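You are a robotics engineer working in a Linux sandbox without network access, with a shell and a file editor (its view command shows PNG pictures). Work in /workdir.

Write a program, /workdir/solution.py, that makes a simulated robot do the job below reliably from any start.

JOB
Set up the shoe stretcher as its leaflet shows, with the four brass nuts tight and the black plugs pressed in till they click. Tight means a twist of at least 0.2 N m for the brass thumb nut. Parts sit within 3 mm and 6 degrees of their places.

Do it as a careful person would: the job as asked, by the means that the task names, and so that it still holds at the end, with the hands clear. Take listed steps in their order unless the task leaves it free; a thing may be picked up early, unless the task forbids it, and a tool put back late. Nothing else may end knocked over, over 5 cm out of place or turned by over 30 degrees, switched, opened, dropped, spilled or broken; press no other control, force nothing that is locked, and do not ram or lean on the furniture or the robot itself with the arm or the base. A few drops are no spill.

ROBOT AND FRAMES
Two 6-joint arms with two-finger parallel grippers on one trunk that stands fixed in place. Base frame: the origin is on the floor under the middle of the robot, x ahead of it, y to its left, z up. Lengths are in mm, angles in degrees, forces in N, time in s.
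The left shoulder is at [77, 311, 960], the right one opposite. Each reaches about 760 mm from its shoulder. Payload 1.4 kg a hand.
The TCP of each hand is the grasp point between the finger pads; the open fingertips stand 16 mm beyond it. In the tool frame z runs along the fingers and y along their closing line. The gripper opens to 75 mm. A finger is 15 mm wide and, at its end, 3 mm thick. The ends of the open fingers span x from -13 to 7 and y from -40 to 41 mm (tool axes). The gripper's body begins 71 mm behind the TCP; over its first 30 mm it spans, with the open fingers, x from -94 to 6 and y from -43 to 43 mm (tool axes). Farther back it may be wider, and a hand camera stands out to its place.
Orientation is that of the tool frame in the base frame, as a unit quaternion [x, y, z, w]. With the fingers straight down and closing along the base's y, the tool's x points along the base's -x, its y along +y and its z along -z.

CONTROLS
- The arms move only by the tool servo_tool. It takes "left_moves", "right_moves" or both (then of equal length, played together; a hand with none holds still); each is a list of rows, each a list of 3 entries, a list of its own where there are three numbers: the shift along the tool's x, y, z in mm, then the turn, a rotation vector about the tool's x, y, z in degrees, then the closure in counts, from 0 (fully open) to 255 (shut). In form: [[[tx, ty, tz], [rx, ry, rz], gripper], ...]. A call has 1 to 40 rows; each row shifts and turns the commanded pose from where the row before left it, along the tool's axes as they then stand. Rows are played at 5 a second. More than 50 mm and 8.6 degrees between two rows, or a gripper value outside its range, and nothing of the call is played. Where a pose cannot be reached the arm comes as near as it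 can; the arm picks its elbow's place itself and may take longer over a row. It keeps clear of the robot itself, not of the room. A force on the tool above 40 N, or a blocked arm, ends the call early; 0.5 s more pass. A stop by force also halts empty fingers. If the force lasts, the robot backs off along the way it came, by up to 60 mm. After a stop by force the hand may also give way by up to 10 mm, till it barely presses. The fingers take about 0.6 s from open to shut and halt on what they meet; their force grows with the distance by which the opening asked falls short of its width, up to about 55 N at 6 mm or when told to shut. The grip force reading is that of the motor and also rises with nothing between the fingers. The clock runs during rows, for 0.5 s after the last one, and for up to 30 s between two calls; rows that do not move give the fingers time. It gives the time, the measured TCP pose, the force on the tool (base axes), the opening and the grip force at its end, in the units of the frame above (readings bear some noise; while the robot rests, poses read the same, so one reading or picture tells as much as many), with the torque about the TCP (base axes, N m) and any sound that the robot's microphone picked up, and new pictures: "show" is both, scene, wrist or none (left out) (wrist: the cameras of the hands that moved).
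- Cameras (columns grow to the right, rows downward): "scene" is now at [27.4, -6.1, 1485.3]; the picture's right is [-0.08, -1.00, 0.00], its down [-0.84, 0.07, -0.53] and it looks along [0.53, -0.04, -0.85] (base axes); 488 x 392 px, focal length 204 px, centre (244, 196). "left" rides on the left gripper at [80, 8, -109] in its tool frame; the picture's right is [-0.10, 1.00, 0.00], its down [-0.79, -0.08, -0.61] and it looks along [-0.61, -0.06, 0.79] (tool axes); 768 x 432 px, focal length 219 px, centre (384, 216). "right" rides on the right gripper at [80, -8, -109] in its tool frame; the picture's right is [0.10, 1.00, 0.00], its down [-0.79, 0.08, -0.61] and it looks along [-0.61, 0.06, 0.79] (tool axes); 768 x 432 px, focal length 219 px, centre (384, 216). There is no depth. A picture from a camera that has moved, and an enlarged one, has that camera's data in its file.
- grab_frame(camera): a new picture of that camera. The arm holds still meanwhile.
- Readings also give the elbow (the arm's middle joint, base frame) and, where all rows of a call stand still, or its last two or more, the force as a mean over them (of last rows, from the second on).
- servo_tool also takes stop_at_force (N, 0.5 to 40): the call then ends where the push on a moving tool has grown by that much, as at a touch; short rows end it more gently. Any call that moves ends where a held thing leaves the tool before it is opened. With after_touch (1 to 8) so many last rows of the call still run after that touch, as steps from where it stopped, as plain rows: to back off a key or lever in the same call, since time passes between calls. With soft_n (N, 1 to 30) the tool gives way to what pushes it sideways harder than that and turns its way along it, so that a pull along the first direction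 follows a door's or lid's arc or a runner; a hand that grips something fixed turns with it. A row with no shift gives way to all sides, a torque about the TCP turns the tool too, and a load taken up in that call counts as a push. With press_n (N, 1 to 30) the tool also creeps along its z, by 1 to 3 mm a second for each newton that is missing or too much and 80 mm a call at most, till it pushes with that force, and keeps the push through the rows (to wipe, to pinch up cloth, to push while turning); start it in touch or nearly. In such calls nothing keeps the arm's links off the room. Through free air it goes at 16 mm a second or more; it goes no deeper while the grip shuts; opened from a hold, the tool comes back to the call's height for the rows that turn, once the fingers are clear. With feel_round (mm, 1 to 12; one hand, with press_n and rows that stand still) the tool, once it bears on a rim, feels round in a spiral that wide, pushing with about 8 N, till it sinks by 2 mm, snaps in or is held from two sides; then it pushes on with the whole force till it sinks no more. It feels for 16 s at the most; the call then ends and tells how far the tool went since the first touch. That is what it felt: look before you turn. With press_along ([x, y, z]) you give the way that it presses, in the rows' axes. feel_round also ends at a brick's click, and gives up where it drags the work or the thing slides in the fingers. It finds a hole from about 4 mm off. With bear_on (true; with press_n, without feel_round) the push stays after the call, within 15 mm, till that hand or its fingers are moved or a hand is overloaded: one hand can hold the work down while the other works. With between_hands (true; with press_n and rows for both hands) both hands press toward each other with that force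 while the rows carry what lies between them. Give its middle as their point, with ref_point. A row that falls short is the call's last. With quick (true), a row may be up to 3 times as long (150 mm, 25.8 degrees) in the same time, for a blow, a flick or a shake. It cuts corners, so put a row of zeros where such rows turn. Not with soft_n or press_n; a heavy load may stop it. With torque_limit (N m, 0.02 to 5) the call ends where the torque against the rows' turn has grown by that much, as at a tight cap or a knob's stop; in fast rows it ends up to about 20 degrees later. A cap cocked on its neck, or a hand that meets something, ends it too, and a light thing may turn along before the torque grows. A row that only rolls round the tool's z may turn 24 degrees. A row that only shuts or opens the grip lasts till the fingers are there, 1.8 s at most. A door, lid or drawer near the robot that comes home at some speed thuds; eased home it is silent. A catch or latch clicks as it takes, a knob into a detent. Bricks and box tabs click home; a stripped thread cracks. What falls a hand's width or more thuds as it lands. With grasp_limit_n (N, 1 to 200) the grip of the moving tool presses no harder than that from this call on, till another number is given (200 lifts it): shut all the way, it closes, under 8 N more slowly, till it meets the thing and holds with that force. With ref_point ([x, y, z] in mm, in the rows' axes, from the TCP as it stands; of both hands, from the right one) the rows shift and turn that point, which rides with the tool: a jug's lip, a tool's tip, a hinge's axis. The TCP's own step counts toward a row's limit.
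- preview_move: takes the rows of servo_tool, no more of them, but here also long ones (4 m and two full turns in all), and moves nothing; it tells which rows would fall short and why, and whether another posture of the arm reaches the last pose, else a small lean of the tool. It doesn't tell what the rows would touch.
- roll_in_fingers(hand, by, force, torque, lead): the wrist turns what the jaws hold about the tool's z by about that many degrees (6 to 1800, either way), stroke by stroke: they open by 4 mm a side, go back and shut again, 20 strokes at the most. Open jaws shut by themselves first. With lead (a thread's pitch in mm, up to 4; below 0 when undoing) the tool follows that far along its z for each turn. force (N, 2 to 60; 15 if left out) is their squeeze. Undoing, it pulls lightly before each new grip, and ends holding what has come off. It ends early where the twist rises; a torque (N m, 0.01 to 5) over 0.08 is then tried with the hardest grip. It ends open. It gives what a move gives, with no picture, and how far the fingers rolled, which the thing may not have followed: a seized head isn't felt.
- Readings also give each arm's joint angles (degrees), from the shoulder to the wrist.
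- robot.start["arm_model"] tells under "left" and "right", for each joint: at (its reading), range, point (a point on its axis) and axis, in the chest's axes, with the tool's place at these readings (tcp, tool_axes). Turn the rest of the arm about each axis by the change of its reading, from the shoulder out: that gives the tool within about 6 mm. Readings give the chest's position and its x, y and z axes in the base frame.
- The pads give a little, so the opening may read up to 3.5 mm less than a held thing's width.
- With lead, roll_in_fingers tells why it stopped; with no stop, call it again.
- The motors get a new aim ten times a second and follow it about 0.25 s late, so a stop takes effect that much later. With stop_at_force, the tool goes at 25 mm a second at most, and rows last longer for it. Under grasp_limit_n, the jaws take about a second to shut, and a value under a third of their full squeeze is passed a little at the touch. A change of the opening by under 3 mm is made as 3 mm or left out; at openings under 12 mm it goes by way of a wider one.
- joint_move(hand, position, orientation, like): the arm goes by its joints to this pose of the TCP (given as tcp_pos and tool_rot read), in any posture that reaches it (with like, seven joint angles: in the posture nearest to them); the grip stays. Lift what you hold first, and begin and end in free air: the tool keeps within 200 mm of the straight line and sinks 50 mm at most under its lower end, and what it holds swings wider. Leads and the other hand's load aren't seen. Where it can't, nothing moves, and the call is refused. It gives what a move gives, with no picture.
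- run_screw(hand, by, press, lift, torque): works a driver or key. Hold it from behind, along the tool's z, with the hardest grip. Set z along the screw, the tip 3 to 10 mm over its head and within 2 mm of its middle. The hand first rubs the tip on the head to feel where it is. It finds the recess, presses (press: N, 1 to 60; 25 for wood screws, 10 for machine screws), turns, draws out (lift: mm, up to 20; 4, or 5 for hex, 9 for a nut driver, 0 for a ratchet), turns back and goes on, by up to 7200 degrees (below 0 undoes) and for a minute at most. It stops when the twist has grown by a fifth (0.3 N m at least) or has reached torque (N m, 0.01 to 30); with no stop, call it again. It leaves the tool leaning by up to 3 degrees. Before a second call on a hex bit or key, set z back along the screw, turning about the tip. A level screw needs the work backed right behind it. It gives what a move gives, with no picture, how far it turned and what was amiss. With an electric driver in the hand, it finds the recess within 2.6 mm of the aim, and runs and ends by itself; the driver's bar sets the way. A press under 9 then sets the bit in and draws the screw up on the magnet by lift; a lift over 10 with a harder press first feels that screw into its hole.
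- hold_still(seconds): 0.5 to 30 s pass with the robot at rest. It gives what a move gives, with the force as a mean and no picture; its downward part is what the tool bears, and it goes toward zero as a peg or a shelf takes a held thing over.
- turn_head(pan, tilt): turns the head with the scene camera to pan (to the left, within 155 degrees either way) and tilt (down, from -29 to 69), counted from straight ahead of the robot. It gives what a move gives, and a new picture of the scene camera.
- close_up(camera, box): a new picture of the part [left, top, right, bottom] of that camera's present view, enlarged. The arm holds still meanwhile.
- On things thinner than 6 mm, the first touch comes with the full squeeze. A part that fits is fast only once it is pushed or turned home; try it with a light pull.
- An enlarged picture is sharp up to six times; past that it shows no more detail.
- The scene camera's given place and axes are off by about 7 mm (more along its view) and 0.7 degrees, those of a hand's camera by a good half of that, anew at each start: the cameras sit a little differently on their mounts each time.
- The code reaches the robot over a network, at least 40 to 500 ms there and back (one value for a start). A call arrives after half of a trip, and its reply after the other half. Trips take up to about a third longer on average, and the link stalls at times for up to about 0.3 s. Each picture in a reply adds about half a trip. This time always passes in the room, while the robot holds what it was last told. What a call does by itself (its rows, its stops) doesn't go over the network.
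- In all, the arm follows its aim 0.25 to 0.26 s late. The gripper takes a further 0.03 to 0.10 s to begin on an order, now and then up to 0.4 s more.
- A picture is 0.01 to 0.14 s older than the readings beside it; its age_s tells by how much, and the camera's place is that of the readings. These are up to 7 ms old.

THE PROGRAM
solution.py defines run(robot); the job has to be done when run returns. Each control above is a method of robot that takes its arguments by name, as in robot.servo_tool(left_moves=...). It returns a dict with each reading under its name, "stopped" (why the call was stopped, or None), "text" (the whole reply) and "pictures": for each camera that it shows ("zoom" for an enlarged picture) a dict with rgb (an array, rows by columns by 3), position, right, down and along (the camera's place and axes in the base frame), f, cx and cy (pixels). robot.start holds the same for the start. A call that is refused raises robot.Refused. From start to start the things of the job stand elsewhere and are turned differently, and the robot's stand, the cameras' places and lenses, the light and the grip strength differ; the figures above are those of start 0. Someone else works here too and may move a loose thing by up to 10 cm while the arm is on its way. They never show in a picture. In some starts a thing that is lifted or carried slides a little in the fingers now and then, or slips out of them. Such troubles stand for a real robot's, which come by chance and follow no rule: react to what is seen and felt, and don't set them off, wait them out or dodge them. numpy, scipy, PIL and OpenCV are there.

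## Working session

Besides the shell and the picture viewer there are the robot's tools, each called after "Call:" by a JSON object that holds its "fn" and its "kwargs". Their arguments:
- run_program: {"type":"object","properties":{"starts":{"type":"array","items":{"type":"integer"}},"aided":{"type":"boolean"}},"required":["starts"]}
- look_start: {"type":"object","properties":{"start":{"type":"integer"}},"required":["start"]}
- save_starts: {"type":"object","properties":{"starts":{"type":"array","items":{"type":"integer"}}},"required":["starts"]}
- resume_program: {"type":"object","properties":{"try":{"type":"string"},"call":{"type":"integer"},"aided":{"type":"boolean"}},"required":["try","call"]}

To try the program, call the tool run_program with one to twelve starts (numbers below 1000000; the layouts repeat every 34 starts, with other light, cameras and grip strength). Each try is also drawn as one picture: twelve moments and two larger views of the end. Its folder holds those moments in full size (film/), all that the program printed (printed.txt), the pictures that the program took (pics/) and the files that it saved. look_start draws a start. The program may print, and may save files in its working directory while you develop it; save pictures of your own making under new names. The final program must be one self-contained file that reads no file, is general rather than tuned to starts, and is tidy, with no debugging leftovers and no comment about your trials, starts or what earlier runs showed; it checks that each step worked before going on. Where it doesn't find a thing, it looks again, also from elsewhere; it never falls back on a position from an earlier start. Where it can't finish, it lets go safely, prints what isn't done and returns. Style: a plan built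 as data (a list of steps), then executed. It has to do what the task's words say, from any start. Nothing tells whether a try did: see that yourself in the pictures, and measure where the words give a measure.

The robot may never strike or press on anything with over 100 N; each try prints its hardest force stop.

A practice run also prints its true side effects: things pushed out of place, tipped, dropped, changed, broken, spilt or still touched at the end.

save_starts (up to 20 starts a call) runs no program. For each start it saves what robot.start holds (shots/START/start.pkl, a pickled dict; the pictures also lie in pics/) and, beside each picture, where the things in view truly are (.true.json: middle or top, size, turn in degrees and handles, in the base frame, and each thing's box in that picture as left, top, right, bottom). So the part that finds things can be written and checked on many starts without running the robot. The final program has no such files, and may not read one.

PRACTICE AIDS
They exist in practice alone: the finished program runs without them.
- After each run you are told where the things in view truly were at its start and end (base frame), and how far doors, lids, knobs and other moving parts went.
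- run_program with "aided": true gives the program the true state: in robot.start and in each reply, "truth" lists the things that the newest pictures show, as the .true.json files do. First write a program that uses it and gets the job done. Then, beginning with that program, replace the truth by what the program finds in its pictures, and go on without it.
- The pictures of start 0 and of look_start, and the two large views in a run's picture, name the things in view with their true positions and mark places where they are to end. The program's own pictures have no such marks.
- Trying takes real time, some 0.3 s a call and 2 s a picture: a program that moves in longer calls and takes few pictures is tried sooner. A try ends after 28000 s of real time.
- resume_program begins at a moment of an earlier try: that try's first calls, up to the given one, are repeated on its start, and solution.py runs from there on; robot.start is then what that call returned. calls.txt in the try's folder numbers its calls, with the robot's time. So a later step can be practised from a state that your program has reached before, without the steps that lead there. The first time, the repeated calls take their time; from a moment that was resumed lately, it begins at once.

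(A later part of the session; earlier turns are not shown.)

```bash
cd /workdir; ls; wc -l src/*; cat build.py; cat dev/lab.py
```

```text
build.py
dev
mont.py
pics
runs
shots
solution.py
src
start0
v
   153 src/a_geometry.py
   125 src/b_shapes.py
   144 src/c_vision.py
   317 src/d_arm.py
   167 src/e_search.py
   141 src/f_room.py
   247 src/g_plans.py
   203 src/h_job.py
   407 src/i_hands.py
    81 src/z_plan.py
  1985 total
import glob,sys
src="".join(open(f).read() for f in sorted(glob.glob("/workdir/src/[a-z]_*.py")))
open(sys.argv[1] if len(sys.argv)>1 else "/workdir/dev/core.py","w").write(src)
"""dev harness: overlays, logs, checkpoints"""
import os
os.environ.setdefault("OMP_NUM_THREADS","1"); os.environ.setdefault("OPENBLAS_NUM_THREADS","1")
import core as K, numpy as np, cv2, pickle, copy, time, traceback
from core import *
np.set_printoptions(precision=1,suppress=True,linewidth=220)
N=[0]; LOG=[]; OV={"on":True}
def note(*w): print(N[0],*[("%.2f"%x if isinstance(x,float) else x) for x in w],file=open("notes.txt","a"))
K.note=note
_call=K.Link.call
KNOWN=("left_","right_","chest","head","right joints","left joints","text","stopped","pictures","clock","stops so far")
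def call(s,control,**kw):
    r=_call(s,control,**kw); N[0]+=1
    LOG.append({k:v for k,v in r.items() if k!="pictures"}|dict(n=N[0],call=control,kw=kw,cmd={h:a.command.copy() for h,a in s.arms.items()},q={h:a.q for h,a in s.arms.items()}))
    if r.get("stopped"): note("   !",control,r["stopped"])
    x={k:v for k,v in r.items() if not k.startswith(KNOWN) and not(isinstance(v,str) and v=="" and (k=="taken" or "f, cx" in k))}
    if x: note("   +",x)
    return r
K.Link.call=call
_track=K.track
def track(view,shape,guess,doubt,cover=(),*a,**k):
    f=_track(view,shape,guess,doubt,cover,*a,**k)
    kind=[k_ for k_,v in SHAPES.items() if v is shape]
    if kind and kind[0] in OV.get("dump",()) and view.size[0]<1000:
        os.makedirs("views",exist_ok=True); v=copy.copy(view); v.rgb=v.rgb.astype(np.float16); pickle.dump((kind[0],v,f.pose,cover[:1],f.share),open(f"views/{N[0]:04d}.pkl","wb"))
    if not OV["on"] or view.size[0]>1000: return f
    if OV.get("view") is not view: OV.update(view=view,im=np.uint8(np.clip(view.rgb[...,::-1]/255,0,1)**.7*255).copy(),n=N[0])
    im=OV["im"]
    for pose,col in ((guess,(0,0,255)),(f.pose,(0,255,0))):
        for u in view.pixels(at(pose,visible_edges(view,shape,pose,cover)[1])).round().astype(int): im[u[1]:u[1]+(2 if col[1] else 1),u[0]:u[0]+(2 if col[1] else 1)]=col
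    os.makedirs("ov",exist_ok=True); cv2.putText(im,str(OV["n"]),(3,16),0,.6,(255,0,255),2); cv2.imwrite(f"ov/{OV['n']:04d}.jpg",im,[1,88]); return f
K.track=track
def save(): pickle.dump(LOG,open("log.pkl","wb"))
def keep(name,job,extra=None):
    for l in job.link.lenses.values(): l.rgb=None
    r=job.link.robot; job.link.robot=None; os.makedirs("ck",exist_ok=True); pickle.dump((job,extra,N[0]),open(f"ck/{name}.pkl","wb")); job.link.robot=r; note("CHECKPOINT",name)
def back(path,robot):
    job,extra,N[0]=pickle.load(open("/workdir/runs/"+path+".pkl","rb")); job.link.robot=robot; return job,extra
def txt():
    r=LOG[-1]; note("     TEXT",[l for l in r["text"].split("\n") if l.split(":")[0] not in r])
def go(robot,ck=None,first=0,last=99):
    """run the plan from a checkpoint, keeping one after every step"""
    try:
        if ck:
            J,i=back(ck,robot); J.__class__=Job; first=first or i+1
        else: J=Job(robot)
        for i,step in list(enumerate(PLAN))[first:last+1]:
            t=time.process_time(); ok=J.do(step); note("STEP",i,step.title,ok,"clock %.0f cpu %.0f"%(max([l.get("clock",0) for l in LOG[-9:]]+[0]),time.process_time()-t))
            if not ok: print("FAILED",i,step.title); break
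            keep(f"s{i}",J,i)
        else: print("DONE")
        J.withdraw()
    except Exception: traceback.print_exc(file=__import__("sys").stdout)
    save()
```

```bash
cd /workdir; cat src/g_plans.py
```

```text
# ---------------------------------------------------------------- planning grasps and ways

ROOM_COST = np.array([np.inf, 14, 6, 3, 1.6, 1, .5, .25, .1, 0])
OPENINGS = ((15, .2), (11, .5), (8, 1), (5.5, 2.5))
REGRASP, HOVER = 2.5, 40.
BITE = (-2, 0, 9)
TILTS = np.arange(-30, 56, 5)
# Where along a part its sides are gripped, and how far above its underside the fingertips end.
GRIPS = {"heel riser": ((14, 4, 28), (2.5,)), "heel block": ((14, 4, 28), (12, 19)), "instep block": ((10, 2), (3,)),
         "wedge": ((-8, 8), (9, 15)), "inner toe": ((62, 50, 74), (8, 13)), "outer toe": ((45, 56, 34), (8, 13))}


def square_holds(kind):
    """Firm holds on a resting part: x, y, the fingers' heading, their tilts, the tips' height, and a cost."""
    if kind == "nut":
        return [(x, 0, 0, TILTS, low, .4 * (x != 0) + .6 * (low > 4)) for x in (0, -4, 3) for low in (3.5, 6.5)]
    if kind == "plug":
        return [(-6, 0, 180, (-35, -33), 2.2, 0), (-1, 0, 0, (48, 52, 55), 2.2, .5)]
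    xs, lows = GRIPS[kind.replace("left ", "").replace("right ", "")]
    solid = SHAPES[kind].solids[0]
    rim, found = solid.samples[(solid.samples[:, 2] < .1) & (np.abs(solid.along[:, 0]) > .7)], []
    for rank, x in enumerate(xs):
        near = rim[np.abs(rim[:, 0] - x) < 7]
        slope, y = np.mean([np.polyfit(side[:, 0] - x, side[:, 1], 1) for side in (near[near[:, 1] > 0], near[near[:, 1] < 0])], 0)
        found += [(x, y, np.degrees(slope) + back, TILTS, low, .3 * rank + .4 * (low > lows[0]))
                  for back in (0, 180) for low in lows]
    if kind == "wedge":
        found += [(9.5, 0, yaw, TILTS, low, .4 * (low > lows[0]) - .5) for yaw in (90, 270) for low in lows]
    middle = SHAPES[kind].centre
    return [(x - middle[0], y - middle[1], *rest) for x, y, *rest in found]


def rough_holds(kind):
    """Holds that only serve to move a part to a better place: as above, and a sideways lean."""
    low = {"plug": 2.5, "nut": 3.5}.get(kind) or square_holds(kind)[0][4]
    yaws = {"nut": [0], "plug": range(0, 360, 15), "wedge": range(0, 360, 15), "instep block": range(0, 360, 15)}.get(
        kind, [back + skew for back in (0, 180) for skew in (-24, -12, 0, 12, 24)])
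    for yaw in yaws:
        skew = min(abs(wrap(2 * yaw)) / 2, 12 + abs(wrap(4 * yaw)) / 4)
        ahead = turn("z", yaw)[:2, 0]
        for back, aside in ((0, 0), (-5, 0), (0, 12), (0, -12), (0, 24), (0, -24))[:4 if kind == "plug" else 6]:
            yield (*(back * ahead), yaw, (-15, -5, 10, 25, 40, 50, 56), low, .3 + min(skew / 6, 3) + abs(aside) / 4 - back / 5, aside)


class Grasps:
    """The poses of the tool in a part's frame that grip it; a firm one is square enough to fit the part with."""

    def __init__(self, kind):
        points, rows = at(RESTING[kind], SURFACES[kind]), []
        holds = [(*hold, 0, True) for hold in square_holds(kind)] + [(*hold, False) for hold in rough_holds(kind)]
        for x, y, yaw, tilts, low, cost, aside, firm in holds:
            place = shift(x, y) @ turn("z", yaw)
            local = at(inv(place), points)
            across = local[np.abs(local[:, 0]) < 35, 1]
            width = np.ptp(across) + 10 * np.radians(abs(aside)) * (kind != "plug")
            for hand in turn("x", aside) @ hand_pose(0, np.array(tilts)):
                lowest = at(hand, box((-5, 6.5), (-width / 2 - 8, width / 2 + 8), (16,)))[:, 2].min()
                bite = at(hand, BITE)
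                pose = place @ shift(-bite[0], (across.min() + across.max()) / 2 - bite[1], low - lowest) @ hand
                if at(pose, (0, 0, 16))[2] < points[:, 2].max() - 5:
                    rows.append((inv(RESTING[kind]) @ pose, width, cost, firm))
        self.pose, self.width, self.cost, self.firm = (np.array(column) for column in zip(*rows))


SURFACES = {kind: np.vstack([np.vstack([solid.points, solid.samples[::3], solid.centre]) for solid in shape.solids])
            for kind, shape in SHAPES.items()}
GRASPS = {kind: Grasps(kind) for kind in SHAPES}


def catches(kind, seat):
    """The heights above its seat at which a part can catch on a pin or on the edge of a hole."""
    if kind == "plug":
        return [9.1]
    if "toe" in kind:
        return [PIN_TOP, PIN_TOP - 6]
    return [top - seat[2, 3] for top in (POST_TOP, 46, DOWEL_TOP)[:1 if kind == "nut" else 3]]


def spins(kind, seated):
    """The turns about its own axis that leave a part as it is, as far as a grasp goes."""
    return turn("z", np.arange(0, 360, 15. if seated else 10.) if kind == "nut" or kind == "plug" and seated else np.zeros(1))


def assess(arm, relief, tools, width, rise=HOVER):
    """What it costs to come straight down to each tool pose, and how wide the fingers should be there."""
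    cost, gap = np.full(tools.shape[:-2], np.inf), np.zeros(tools.shape[:-2])
    q = arm.calibration.joints(tools)
    ok = within(q) & (tools[..., 2, 2] < -.2)
    above = q.copy()
    above[ok] = arm.calibration.joints(shift(z=rise) @ tools[ok])
    ok &= within(above)
    width = np.broadcast_to(width, ok.shape)
    for k in np.array_split(np.argwhere(ok), ok.sum() // 1000 + 1):
        k = tuple(k.T)
        frames = arm.calibration.frames(q[k])
        body = ROOM_COST[relief.room(body_points(arm, frames), 3, 1)]
        reach = np.linalg.norm(finger_points(0.)[:, ::2], axis=1)
        gaps = np.minimum([width[k] + more for more, _ in OPENINGS], 75)
        fingers = [ROOM_COST[relief.room(at(frames[6], finger_points(wide)), 1 + reach / 50, ramp(reach, 40, 200))]
                   + extra + 3 * ramp(wide - width[k], more, 0) + np.where(wide < width[k] + 2, np.inf, 0)
                   for wide, (more, extra) in zip(gaps, OPENINGS)]
        limits = np.minimum(np.minimum(q[k], above[k]) - LOWEST, HIGHEST - np.maximum(q[k], above[k]))
        cramped = 2 * ramp(limits[:, 2:], np.array([28, 14, 14, 14]), 3).max(1)
        steep = (np.degrees(np.arccos(np.clip(-frames[6][:, 2, 2], -1, 1))) / 55) ** 2 + .3 * frames[6][:, 2, 0].clip(0)
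        cost[k] = body + np.min(fingers, 0) + cramped + steep
        gap[k] = np.take_along_axis(gaps, np.argmin(fingers, 0)[None], 0)[0]
    return cost, gap


def best_spin(arm, relief, kind, poses, grasps, widths, seated=False):
    """For each pose of a part and each grasp: the cost, the tool's pose and the opening."""
    tools = poses[:, None, None] @ spins(kind, seated)[:, None] @ grasps
    if seated:
        cost, gap = assess(arm, relief, shift(z=4 * (kind == "plug")) @ tools, widths, max(HOVER, catches(kind, poses[0])[0] + 25))
    else:
        cost, gap = assess(arm, relief, tools, widths)
    i, j = np.indices((len(poses), len(grasps)))
    k = cost.argmin(1)
    return cost[i, k, j], tools[i, k, j], gap[i, k, j]


class Route:
    """The cheapest way of a part to its seat: which hand takes it how, and where it may be set down on the way."""

    def __init__(self, room, relief, part, seat):
        kind, grasps = part.kind, GRASPS[part.kind]
        holds = inv(part.tip) @ grasps.pose

        def costs(poses, wanted, holds=grasps.pose, seated=False):
            """By arm, pose and grasp."""
            table = np.full((len(room.arms), len(poses), len(grasps.cost)), np.inf)
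            for arm, row, k in zip(room.arms, table, np.broadcast_to(wanted, table.shape[::2])):
                if k.any():
                    row[:, k] = best_spin(arm, relief, kind, poses, holds[k], grasps.width[k], seated)[0]
            return table

        def cheapest(table, count):
            return np.isfinite(table) & (table <= np.sort(table, None)[count])

        def laying():
            return (costs(shift(z=3) @ self.stops, cheapest(take, 30), holds) + self.rest[:, None]).min(1, initial=np.inf)

        take = costs(part.pose[None], True, holds)[:, 0] + grasps.cost
        fit = costs(seat[None], grasps.firm, seated=True)[:, 0] + grasps.cost
        total = take + (fit if lean(part.tip) < 1 else np.inf)
        self.stops, self.rest = np.zeros((0, 4, 4)), np.zeros(0)
        if total.min() > 3 + REGRASP:
            stops = room.stops(relief, kind)
            rest = (costs(stops, cheapest(fit, 7)) + fit[:, None]).min((0, 2)) + REGRASP
            k = np.argsort(rest)[:40]
            self.stops, self.rest = stops[k], rest[k]
            total = np.minimum(total, take + laying())
            if total.min() > 6 + 2 * REGRASP:
                k = np.r_[k[:15], np.arange(len(stops))[::len(stops) // 45 * 2 + 1]]
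                self.stops, rest = stops[k], rest[k]
                legs = costs(self.stops, grasps.cost < .4)
                onward = (legs + rest[:, None]).min(1, keepdims=True, initial=np.inf)
                self.rest = np.minimum(rest, (legs + onward).min((0, 2)) + REGRASP)
                total = np.minimum(total, take + laying())
        a, g = np.unravel_index(total.argmin(), total.shape)
        self.cost, self.arm, self.grasp, self.width = total[a, g], room.arms[a], holds[g], grasps.width[g]
        self.firm = grasps.firm[g] and lean(part.tip) < 1
        _, self.tool, self.gap = (x[0, 0] for x in best_spin(self.arm, relief, kind, part.pose[None], holds[g, None], self.width))


def tips_on(point, tilts):
    """Tool poses that set the lowest edge of the shut fingertips on a point."""
    hands = hand_pose(np.arange(0, 360, 15.)[:, None], np.array(tilts, float)).reshape(-1, 4, 4)
    tips = at(hands, [(2, 0, 16)])[:, 0]
    tips[:, 2] = at(hands, [(-2.8, 0, 16), (5, 0, 16)])[..., 2].min(1)
    return shift(*(point - tips).T) @ hands


class Drag:
    """The cheapest way to slide a part to where it can be gripped: with the fingertips in a hole, or a finger laid on a plug."""

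    COST, SHUT = 9., -3.
    WAYS = (turn("z", np.arange(0, 360, 15.))[:, None, :3, 0] * np.array([25, 45, 80, 130, 190])[:, None]).reshape(-1, 3)

    def __init__(self, room, relief, part):
        self.cost, self.gap = np.inf, 0.
        tools, ways = self.contacts(part), self.free_ways(room, relief, part)
        grasps = GRASPS[part.kind]
        k = grasps.cost < .5
        ends = shift(*ways.T) @ part.pose @ inv(part.tip)
        onward = np.min([best_spin(arm, relief, part.kind, ends, grasps.pose[k], grasps.width[k])[0].min(1)
                         for arm in room.arms], 0) + np.linalg.norm(ways, axis=1) / 40
        best = np.argsort(onward)[:12]
        for arm in room.arms:
            first = assess(arm, relief, tools, self.SHUT, 25)[0]
            easy = tools[np.argsort(first)[:20]]
            for way, rest in zip(ways[best], onward[best]):
                cost = assess(arm, relief, shift(*np.linspace(0 * way, way, 9).T)[:, None] @ easy, self.SHUT, 25)[0].max(0)
                if self.COST + rest + cost.min() < self.cost:
                    self.cost, self.arm, self.tool, self.way = self.COST + rest + cost.min(), arm, easy[cost.argmin()], way

    @staticmethod
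    def contacts(part):
        if part.kind == "plug":
            hands = hand_pose(np.arange(0, 360, 5.)[:, None], np.arange(52, 68, 3.)).reshape(-1, 4, 4)
            top = at(part.pose, (0, 0, 4)) + (0, 0, 9)
            return np.vstack([shift(*top) @ hands @ turn("z", 90 * side) @ shift(5, -6 * side, -2) for side in (1, -1)])
        holes = at(part.pose, [(x, y, part.shape.top(x) - 2) for x, y, _ in part.shape.holes])
        return np.vstack([tips_on(hole, (-30, -22, -15, 15, 22, 30, 40)) for hole in holes])

    def free_ways(self, room, relief, part):
        points = at(part.pose, SURFACES[part.kind]) + np.linspace(0, 1, 12)[:, None, None, None] * self.WAYS[:, None]
        overlaps = (relief.heights.ravel()[relief.cells(points)] > 10 * TABLE + 20).sum(-1)
        return self.WAYS[(overlaps <= overlaps[0]).all(0) & (overlaps[-1] == 0) & room.on_table(part.middle() + self.WAYS)]


def hand_room(arm, relief, q, gap, held):
    """The margins that the hand, and the points that it holds, keep on their way at these joint angles."""
    frames = arm.calibration.frames(q)
    points = np.concatenate([body_points(arm, frames), at(frames[6], np.vstack([finger_points(gap), held]))], -2)
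    return np.where(within(q, 1), relief.room(points, 3, 1), -1)


def plan_way(arm, relief, end, gap, held):
    """Joint angles from where the arm stands to end: straight up, over whatever is between, and straight down."""
    def climb(q):
        tool = arm.calibration.frames(q)[6]
        path = arm.calibration.joints(shift(z=np.arange(0, 170, 10.)) @ tool)
        path += q - path[0] if within(path[0], -5) else 0
        path[0] = q
        room = np.minimum(hand_room(arm, relief, np.nan_to_num(path), gap, held), len(Relief.MARGINS))
        room[1:][np.cumsum(~within(path[1:], 1)) > 0] = -2
        return path[:room.argmax() + 1], max(room.max(), 0)

    (up, first), (down, last) = climb(arm.q), climb(end)
    drawn_in = [np.r_[q[0], PARKED[1:4], q[4:]] for q in (up[-1], down[-1])]
    lifts = np.arange(0, 60, 2.)[:, None] * (0, -1, 0, 0, 0, 0)
    for spare in (0, 2, 4, 9):
        for corners in ([up[-1], down[-1]], [up[-1], *drawn_in, down[-1]]):
            path = np.vstack([up[-1:], *(arm.swing_path(a, b, 15) for a, b in zip(corners, corners[1:]))])
            way = np.arange(len(path))
            wanted = np.minimum(np.minimum(first + way // 2, last + way[::-1] // 2), len(Relief.MARGINS)) - spare
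            clear = np.array([hand_room(arm, relief, q + lifts, gap, held) for q in path]) >= wanted[:, None]
            lift = np.where(clear.any(1), clear.argmax(1), np.inf)
            lift = (lift[:, None] - np.maximum(np.abs(way[:, None] - way) - 1, 0)).max(0)
            if np.isfinite(lift).all() and clear[way, lift.astype(int)].all():
                over = path + lifts[lift.astype(int)]
                return np.vstack([up[1:][::-2][::-1], arm.swing_path(up[-1], over[0]), over[1:][::-2][::-1],
                                  arm.swing_path(over[-1], down[-1]), down[:-1][::2][::-1]])
    raise Trouble("no way for the hand was found")
```

```bash
cd /workdir; cat src/a_geometry.py src/b_shapes.py src/c_vision.py
```

```text
from collections import namedtuple
from itertools import product

import cv2
import numpy as np
from scipy import ndimage
from scipy.spatial import ConvexHull
from scipy.spatial.transform import Rotation

# ---------------------------------------------------------------- geometry
# Poses are 4 x 4 matrices (or stacks of them); mm and degrees throughout.


def unit(v):
    return v / np.maximum(np.linalg.norm(v, axis=-1, keepdims=True), 1e-12)


def ramp(x, zero, one):
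    return np.clip((x - zero) / (one - zero), 0, 1)


def wrap(angle):
    return (angle + 180) % 360 - 180


def shift(x=0., y=0., z=0.):
    pose = np.zeros(np.broadcast(x, y, z).shape + (4, 4)) + np.eye(4)
    pose[..., 0, 3], pose[..., 1, 3], pose[..., 2, 3] = x, y, z
    return pose


def turn(axis, angle):
    i, j = {"x": (1, 2), "y": (2, 0), "z": (0, 1)}[axis]
    c, s = np.cos(np.radians(angle)), np.sin(np.radians(angle))
    pose = np.zeros(np.shape(angle) + (4, 4)) + np.eye(4)
    pose[..., i, i], pose[..., i, j], pose[..., j, i], pose[..., j, j] = c, -s, s, c
    return pose


def frame(axes, origin):
    pose = np.zeros(np.shape(axes)[:-2] + (4, 4)) + np.eye(4)
    pose[..., :3, :3], pose[..., :3, 3] = axes, origin
    return pose


def inv(pose):
    axes = np.swapaxes(pose[..., :3, :3], -1, -2)
    return frame(axes, -(axes @ pose[..., :3, 3:])[..., 0])


def at(pose, points):
    return np.asarray(points, float) @ np.swapaxes(pose[..., :3, :3], -1, -2) + (
        pose[:3, 3] if pose.ndim == 2 else pose[..., None, :3, 3])


def twist(six):
    """The pose with this shift and rotation vector."""
    six = np.asarray(six, float)
    axes = Rotation.from_rotvec(six[..., 3:].reshape(-1, 3), degrees=True).as_matrix()
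    return frame(axes.reshape(six.shape[:-1] + (3, 3)), six[..., :3])


def untwist(pose):
    vector = Rotation.from_matrix(pose[..., :3, :3].reshape(-1, 3, 3)).as_rotvec(degrees=True)
    return np.concatenate([pose[..., :3, 3], vector.reshape(pose.shape[:-2] + (3,))], -1)


def spread(*deviations):
    return np.diag(np.square(np.array(deviations, float)))


def carried(covariance, pose):
    """The covariance of a small twist of a frame, as felt by a frame at pose in it."""
    axes, (x, y, z) = pose[:3, :3].T, np.radians(pose[:3, 3])
    lever = np.array([[0, z, -y], [-z, 0, x], [y, -x, 0]])
    carry = np.block([[axes, axes @ lever], [np.zeros((3, 3)), axes]])
    return carry @ covariance @ carry.T


def heading(pose):
    return np.degrees(np.arctan2(pose[..., 1, 0], pose[..., 0, 0]))


def lean(pose):
    return np.degrees(np.arccos(np.clip(pose[..., 2, 2], -1, 1)))


def circle(radius, z, x=0., y=0., n=24):
    a = np.arange(n) * 2 * np.pi / n
    return np.c_[x + radius * np.cos(a), y + radius * np.sin(a), np.full(n, float(z))]


def lathe(profile, x=0., y=0., n=24):
    return np.vstack([circle(radius, z, x, y, n) for radius, z in profile])


def box(xs, ys, zs):
    return np.array([(x, y, z) for x in xs for y in ys for z in zs], float)


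class Solid:
    """A convex piece, with points sampled along its edges."""

    def __init__(self, points, stuff=None, step=2.):
        hull = ConvexHull(points)
        self.stuff, self.points = stuff, hull.points[hull.vertices]
        self.planes = hull.equations[np.unique(hull.equations.round(4), axis=0, return_index=True)[1]]
        self.centre = (self.points.min(0) + self.points.max(0)) / 2
        self.radius = np.linalg.norm(self.points - self.centre, axis=1).max()
        face, k = np.nonzero(hull.neighbors > np.arange(len(hull.neighbors))[:, None])
        one, two = hull.equations[face, :3], hull.equations[hull.neighbors[face, k], :3]
        a, b = (hull.points[hull.simplices[face, (k + i) % 3]] for i in (1, 2))
        length = np.linalg.norm(b - a, axis=1)
        count = np.ceil(length / step).astype(int) * ((one * two).sum(1) < 1 - 1e-7)
        edge = np.repeat(np.arange(len(a)), count)
        part = (np.arange(len(edge)) - np.repeat(np.cumsum(count) - count, count) + .5) / count[edge]
        self.samples = a[edge] + part[:, None] * (b - a)[edge]
        self.along, self.length = unit(b - a)[edge], length[edge] / count[edge]
        self.one, self.two = one[edge], two[edge]

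    def outline(self, eye):
        """Points, directions, outward directions and lengths of the outline as seen from eye."""
        ray = eye - self.samples
        k = ((self.one * ray).sum(1) > 0) != ((self.two * ray).sum(1) > 0)
        return self.samples[k], self.along[k], (self.one + self.two)[k], self.length[k]

    def hides(self, eye, points, grow):
        ray = points - eye
        t = np.clip(((self.centre - eye) * ray).sum(1) / (ray * ray).sum(1), 0, 1)
        near = np.linalg.norm(eye + t[:, None] * ray - self.centre, axis=1) < self.radius + grow
        if near.any():
            rate = ray[near] @ self.planes[:, :3].T
            rate[np.abs(rate) < 1e-9] = 1e-9
            t = (grow - self.planes[:, :3] @ eye - self.planes[:, 3]) / rate
            near[near] = np.where(rate < 0, t, 0).max(1) < np.minimum(np.where(rate > 0, t, 1).min(1), 1)
        return near


class Shape:
    """Convex pieces and the mouths of holes (x, y, radius) in a top face of height top(x)."""

    def __init__(self, solids, holes=(), top=None):
        self.solids, self.holes = solids, np.array(holes, float).reshape(-1, 3)
        self.points = np.vstack([solid.points for solid in solids])
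        self.centre = (self.points.min(0) + self.points.max(0)) / 2
        self.radius = np.linalg.norm(self.points - self.centre, axis=1).max()
        self.top, self.rims = top, []
        for x, y, radius in holes:
            rim, out = circle(radius, 0, x, y, 16), circle(1, 0, n=16)
            rim[:, 2] = top(rim[:, 0])
            out[:, 2] = top(rim[:, 0] + out[:, 0]) - rim[:, 2]
            along = unit(np.roll(rim, -1, 0) - np.roll(rim, 1, 0))
            self.rims.append((rim, along, out, np.full(16, radius * np.pi / 8)))


# ---------------------------------------------------------------- the kit
# The world frame is the base plate's: origin in the middle of its top, x away from the robot.
# A wooden or metal part has its origin at the foot of its rear hole and x toward its toe.

TABLE = -17.
PIN_HOLE, PLUG_HOLE = 4.45, 3.35
STRETCHER = 66.
HEEL_POST, INSTEP_POST, POST_TOP = -108., -8., 62.
DOWEL_TOP, PIN_TOP = 38.6, 16.6
INNER_PIN, OUTER_PIN = (-3., 39.), (-3., 95.)


def block(stuff, outline, height, slopes, rounding, holes, side=1):
    """A prism whose top falls off from given x on and whose upper edge is rounded."""
    def top(x):
        return height - sum(slope * np.maximum(0, x - start) for start, slope in slopes) + 0 * x

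    rim = np.array(outline, float)
    ahead = unit(np.roll(rim, -1, 0) - rim)
    behind = np.roll(ahead, 1, 0)
    out = (ahead + behind)[:, ::-1] * (-1, 1) / (1 + (ahead * behind).sum(1))[:, None]
    out /= np.maximum(1, np.linalg.norm(out, axis=1, keepdims=True) / 1.5)
    layers = [np.c_[rim, 0 * rim[:, 0]]]
    for inset, drop in ((0, 1), (.3, .3), (1, 0)) if rounding[0] > 1 else ((0, 1), (1, 0)):
        ring = rim - inset * rounding[0] * out
        layers.append(np.c_[ring, top(ring[:, 0]) - drop * rounding[1]])
    return Shape([Solid(np.vstack(layers) * (1, side, 1), stuff)], [(x, side * y, r) for x, y, r in holes], top)


def bevelled(shape, start, slope):
    """A block with its top cut off by a plane that falls from x = start on."""
    def top(x):
        return shape.top(x) - slope * np.maximum(0, x - start)

    points = shape.points
    over = points[:, 2] - shape.top(start) + slope * (points[:, 0] - start)
    above, below = over > 0, over <= 0
    part = over[above, None] / (over[above, None] - over[below])
    cut = points[above, None] + part[..., None] * (points[below] - points[above, None])
    return Shape([Solid(np.vstack([points[below], cut.reshape(-1, 3)]), shape.solids[0].stuff)], shape.holes, top)


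def mirrored(half):
    return half + [(x, -y) for x, y in half[::-1] if y]


def outer_toe(side):
    outline = [(-17.3, 2), (-14.2, 11.8), (.1, 14.2), (21, 17.5), (35.5, 18.8), (50.2, 18.4), (66.5, 16),
               (78.2, 12.9), (89.9, 8.7), (100.5, 3.7), (110.8, -2.3), (123.1, -12), (129.4, -22),
               (128.6, -26.8), (101.2, -27.4), (74.4, -26.8), (59.8, -25.3), (47.1, -23.3), (19.4, -18.4),
               (-.8, -13.8), (-13.3, -7.6)]
    holes = [(0, 0, PIN_HOLE), (95, -11, PIN_HOLE), (59.3, 0, PLUG_HOLE)]
    return block("wood", outline, 26, [(70, .08), (104, .12)], (4.6, 3.1), holes, side)


def inner_toe(side):
    outline = [(-17.2, 1), (-14.5, 6.8), (-1.1, 12.1), (19.1, 17), (46.2, 21.3), (62.7, 23.6), (75.9, 24.2),
               (100, 24.5), (123.1, 24), (135.2, 22.7), (136.2, 7.7), (128.2, -3), (117, -9.4), (106, -13.7),
               (92.6, -15.9), (79.8, -17), (69, -17.2), (54.5, -17.3), (37.8, -16.5), (9.3, -12.9), (-14.6, -9)]
    holes = [(0, 0, PIN_HOLE), (101, 5, PIN_HOLE), (67.2, .7, PLUG_HOLE)]
    return block("wood", outline, 26, [(76, .09), (92, .1)], (3.7, 2.8), holes, side)


HEEL = mirrored([(-26.1, 0), (-25.1, 9.6), (-22.3, 17), (-17.1, 22.8), (-9.4, 26.3), (0, 28.2), (11, 29),
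                 (28.6, 28.9), (42.7, 28.3), (45.5, 16), (46, 0)])
INSTEP = mirrored([(-18.3, 0), (-17.5, 11.5), (-14.3, 20.9), (-8.8, 26.8), (-1.5, 29.2), (12, 28.9), (21.8, 28.1),
                   (34.9, 24.3), (42.1, 18.1), (45.6, 8.4), (46.1, 0)])
HEEL_HOLES = [(0, 0, PIN_HOLE), (24, 0, PIN_HOLE)]
INSTEP_HOLES = [(0, 0, PIN_HOLE), (22, 0, PIN_HOLE)]

SHAPES = {
    "heel riser": block("blue", HEEL, 12, [], (.5, .5), HEEL_HOLES),
    "heel block": block("wood", HEEL, 34, [], (7.7, 6.8), HEEL_HOLES),
    "instep block": bevelled(block("brown", INSTEP, 20, [], (8, 5.5), INSTEP_HOLES), 14.9, .29),
    "wedge": block("grey", mirrored([(-12.1, 13.6), (31.1, 6.6)]), 26, [], (.6, .7), INSTEP_HOLES),
    "left inner toe": inner_toe(1),
    "right inner toe": inner_toe(-1),
    "left outer toe": outer_toe(1),
    "right outer toe": outer_toe(-1),
    # The plug's origin is under its head, the nut's in its lower face.
    "plug": Shape([Solid(lathe([(9, 0), (9, 7.8), (7.1, 11.2), (3.3, 12.7), (.5, 13)]), "black", 1.5),
                   Solid(lathe([(3, 0), (3, -8), (1.9, -9.1)], n=12), "black", 1.5)]),
    "nut": Shape([Solid(lathe([(13.5, 4.4), (13.5, 13.3), (12.8, 14)]), "brass", 1.5),
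                  Solid(lathe([(9, 0), (9, 4.9)]), "brass", 1.5)], [(0, 0, 4.25)], lambda x: 14 + 0 * x),
}

PINS = [(x, side * y, top) for side in (1, -1) for x, y, top in (
    (HEEL_POST, STRETCHER, POST_TOP), (HEEL_POST + 24, STRETCHER, DOWEL_TOP),
    (INSTEP_POST, STRETCHER, POST_TOP), (INSTEP_POST + 22, STRETCHER, DOWEL_TOP),
    (*INNER_PIN, PIN_TOP), (98, 44, PIN_TOP), (*OUTER_PIN, PIN_TOP), (92, 84, PIN_TOP))]


def base_plate():
    slab = [lathe([(15, TABLE), (15, -.7), (14.3, 0)], x, y, 16) for x in (-135, 135) for y in (-110, 110)]
    tips = [lathe([(4, top - 15)] * (top == POST_TOP) + [(3.9, top - 1.55), (3.1, top)], x, y, 16)
            for x, y, top in PINS]
    return Shape([Solid(np.vstack(slab), "red", 4)] + [Solid(tip, "steel") for tip in tips])


PLATE = base_plate()
FITTINGS = Shape([Solid(lathe([(4, 0), (4, top)], x, y, 8)) for x, y, top in PINS]
                 + [Solid(box((-58, -26), (y - 6, y + 6), (0, 12))) for y in (STRETCHER, -STRETCHER)]
                 + [Solid(lathe([(6, 0), (6, 4)], x, 0, 8)) for x in (-135, 135)])


def finger(side, gap):
    """The tip, the root and the rear wing of a finger, from sections (z, x from, x to, inside, outside)."""
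    pieces = ([(16, -2.8, 5, .5, 2.2), (14.8, -4.9, 6, .1, 2.8), (4, -14.4, 6, 0, 5.3), (-13, -29.8, 5.9, .8, 7.9)],
              [(-13, -29.8, 5.9, .8, 7.9), (-33, -49, 6, 1.8, 16), (-55, -70, 6, 3, 24), (-66, -70, 6, 3, 24)],
              [(-42, -66, -50, 2, 19), (-52, -94, -50, 3, 24), (-66, -94, -50, 3, 24)])
    return [np.vstack([box((a, b), side * (gap / 2 + np.array([inside, outside])), (z,))
                       for z, a, b, inside, outside in piece]) for piece in pieces]


PALM = box((-94, 6.5), (-42, 42), (-56, -86))


def hand_shape(gap):
    return Shape([Solid(piece) for side in (1, -1) for piece in finger(side, gap)] + [Solid(PALM)])


def fingers_shape(gap):
    return Shape([Solid(piece, "black") for side in (1, -1) for piece in finger(side, gap)[:2]])


# ---------------------------------------------------------------- vision


class View:
    """A picture with its lens, white-balanced."""

    def __init__(self, picture, white=None):
        raw = np.asarray(picture["rgb"])
        self.f, self.centre = picture["f"], np.array([picture["cx"], picture["cy"]]) - .5
        self.size = np.array(raw.shape[1::-1])
        self.white = white_of(raw) if white is None else white
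        self.rgb = cv2.GaussianBlur(raw.astype(np.float32), (0, 0), .7) / np.float32(self.white)
        u, _, v = np.linalg.svd(np.array([picture["right"], picture["down"], picture["along"]]).T)
        self.given = frame(u @ v, picture["position"])

    def pixels(self, points):
        return self.f * points[..., :2] / np.maximum(points[..., 2:], 1e-3) + self.centre

    def shows(self, points, margin=4):
        pixels = self.pixels(points)
        return (points[..., 2] > 10) & (pixels > margin).all(-1) & (pixels < self.size - 1 - margin).all(-1)

    def sample(self, pixels):
        pixels = pixels.astype(np.float32)
        return cv2.remap(self.rgb, pixels[..., 0], pixels[..., 1], cv2.INTER_LINEAR, borderMode=cv2.BORDER_REPLICATE)


def white_of(rgb):
    colours = cv2.blur(rgb, (3, 3))[::3, ::3].reshape(-1, 3).astype(float)
    colours = colours[colours.max(1) < 250]
    colours = colours[colours.min(1) >= np.percentile(colours.min(1), 85)]
    return np.median(colours / colours.mean(1, keepdims=True), 0)


def tones(rgb):
    """Hue, saturation and brightness."""
    total = rgb.sum(-1) + 12
    a, b = (rgb[..., 0] - rgb[..., 1]) / total, (rgb[..., 1] - rgb[..., 2]) / total
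    return np.degrees(np.arctan2(b, a)), np.hypot(a, b), total / 3 - 4


HUES = {"red": (-45, -25, 12, 22, .04, .11), "wood": (24, 36, 62, 70, .04, .10),
        "brown": (4, 12, 34, 46, .03, .08), "brass": (45, 60, 95, 110, .15, .25),
        "blue": (-165, -150, -105, -90, .06, .16)}


def likeness(stuff, rgb):
    hue, saturation, brightness = tones(rgb)
    if stuff in HUES:
        a, b, c, d, pale, full = HUES[stuff]
        return np.minimum(ramp(hue, a, b), ramp(hue, d, c)) * ramp(saturation, pale, full)
    if stuff == "steel":
        return ramp(saturation, .17, .06)
    return -1.6 * np.log(brightness + 8)


def find_edges(view, stuff, pixels, normals, reach):
    """How far along its normal each point has an edge with stuff on the inner side, and how clearly."""
    w = 3
    steps = np.arange(-reach - w, reach + w + 1.)
    rgb = view.sample(pixels[:, None] + steps[:, None] * normals[:, None])
    change = np.linalg.norm(rgb[:, w + 1:1 - w] - rgb[:, w - 1:-w - 1], axis=-1)
    contrast = change / (rgb[:, w:-w].mean(-1) + 30)
    if stuff == "grey":
        clear = ramp(contrast, 0, .3)
    elif stuff == "brass":
        clear = 1.2 * np.sqrt(contrast)
    else:
        sums = np.cumsum(np.pad(likeness(stuff, rgb), ((0, 0), (1, 0))), 1)
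        k = np.arange(w, len(steps) - w)
        clear = np.minimum((sums[:, k] - sums[:, k - w] - sums[:, k + w + 1] + sums[:, k + 1]) / w, 1)
    steps, rows = steps[w:-w], np.arange(len(pixels))
    k = (clear * (1 - .4 * (steps / reach) ** 2)).argmax(1)
    strength = ramp(clear[rows, k], .2, .6)
    k = np.clip((change * (np.abs(steps - steps[k][:, None]) <= 1)).argmax(1), 1, len(steps) - 2)
    a, b, c = change[rows, k - 1], change[rows, k], change[rows, k + 1]
    return steps[k] + np.clip(.5 * (a - c) / np.minimum(a - 2 * b + c, -1e-3), -.6, .6), strength


def visible_edges(view, shape, pose, cover):
    """The shape's outline and hole rims that the view should show, by stuff; cover: (shape, pose) in the way."""
    eye = inv(pose)[:3, 3]
    groups = [(solid.stuff, solid.outline(eye)) for solid in shape.solids]
    groups += [("hole", rim) for rim in shape.rims if unit(eye - rim[0][0])[2] > .25]
    stuffs = np.concatenate([np.full(len(group[0]), stuff, "U5") for stuff, group in groups])
    owner = np.concatenate([np.full(len(group[0]), i) for i, (_, group) in enumerate(groups)])
    points, along, out, length = (np.concatenate(column) for column in zip(*(group for _, group in groups)))
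    keep = view.shows(at(pose, points))
    keep &= (stuffs != "steel") | (out[:, 2] > -.5)
    for i, solid in enumerate(shape.solids if len(shape.solids) > 1 else ()):
        test = keep & (owner != i) & (stuffs != "hole")
        keep[test] = ~solid.hides(eye, points[test], .4)
        if solid.stuff == "black":
            keep[test & keep] = ~solid.hides(eye, eye + 2 * (points[test & keep] - eye), .4)
    for other, other_pose in cover:
        into = inv(other_pose) @ pose
        for solid in other.solids:
            keep[keep] = ~solid.hides(at(into, eye), at(into, points[keep]), 1.)
    return stuffs[keep], points[keep], along[keep], out[keep], length[keep]


class Fit:
    """A pose of a shape in a camera: what the picture tells of it, and how much of the outline bears it out."""

    def __init__(self, pose, told=np.zeros((6, 6)), share=0., length=0., holes=0.):
        self.pose, self.told, self.share, self.length, self.holes = pose, told, share, length, holes


def track(view, shape, guess, doubt, cover=(), widths=(6, 3, 1.5, 1)):
    """Fits the shape's pose in the camera to the picture's edges, searching within widths (mm) in turn."""
    pose, prior, fit = guess, np.linalg.inv(doubt), Fit(guess)
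    for width in widths:
        stuffs, points, along, out, length = visible_edges(view, shape, pose, cover)
        if len(points) < 6:
            return Fit(pose)
        seen = at(pose, points)
        normals = np.cross(seen, along @ pose[:3, :3].T)
        normals = unit(normals[:, :2] * np.sign((normals * (out @ pose[:3, :3].T)).sum(1))[:, None])
        pixels, scale = view.pixels(seen), view.f / seen[:, 2]
        strength = np.zeros(len(points))
        for stuff in np.unique(stuffs):
            k = stuffs == stuff
            reach = min(width, 4 if stuff == "hole" else 8 if stuff == "steel" else width) * np.median(scale[k])
            cue = "brass" if shape is SHAPES["nut"] else stuff
            offset, strength[k] = find_edges(view, cue, pixels[k], normals[k], int(np.clip(reach, 2, 60)))
            pixels[k] += offset[:, None] * normals[k]
        strength *= (stuffs != "steel") | (width <= 8)
        length = length * np.linalg.norm(np.cross(unit(seen), along @ pose[:3, :3].T), axis=1)
        noise = np.hypot(.35, scale * max(.2, width / 5))
        weight = strength * length / np.where(stuffs == "red", 12, np.where(np.isin(stuffs, ("hole", "steel")), 3, 6))
        for _ in range(4):
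            seen = at(pose, points)
            miss = ((pixels - view.pixels(seen)) * normals).sum(1)
            pull = np.c_[normals, -(normals * seen[:, :2]).sum(1) / seen[:, 2]] * view.f / seen[:, 2:] @ pose[:3, :3]
            slope = np.c_[pull, np.radians(np.cross(points, pull))]
            trust = weight / noise ** 2 / (1 + (miss / noise / 2) ** 2) ** 2
            told = slope.T @ (trust[:, None] * slope)
            pose = pose @ twist(np.linalg.solve(told + prior, slope.T @ (trust * miss) - prior @ untwist(inv(guess) @ pose)))
        agree = length * (strength > .3) * (np.abs(miss) < .6 + .5 * scale)
        rims = np.isin(stuffs, ("hole", "steel"))
        fit = Fit(pose, told, agree.sum() / length.sum(), agree.sum(), agree[rims].sum() / max(length[rims].sum(), 1))
    return fit
```

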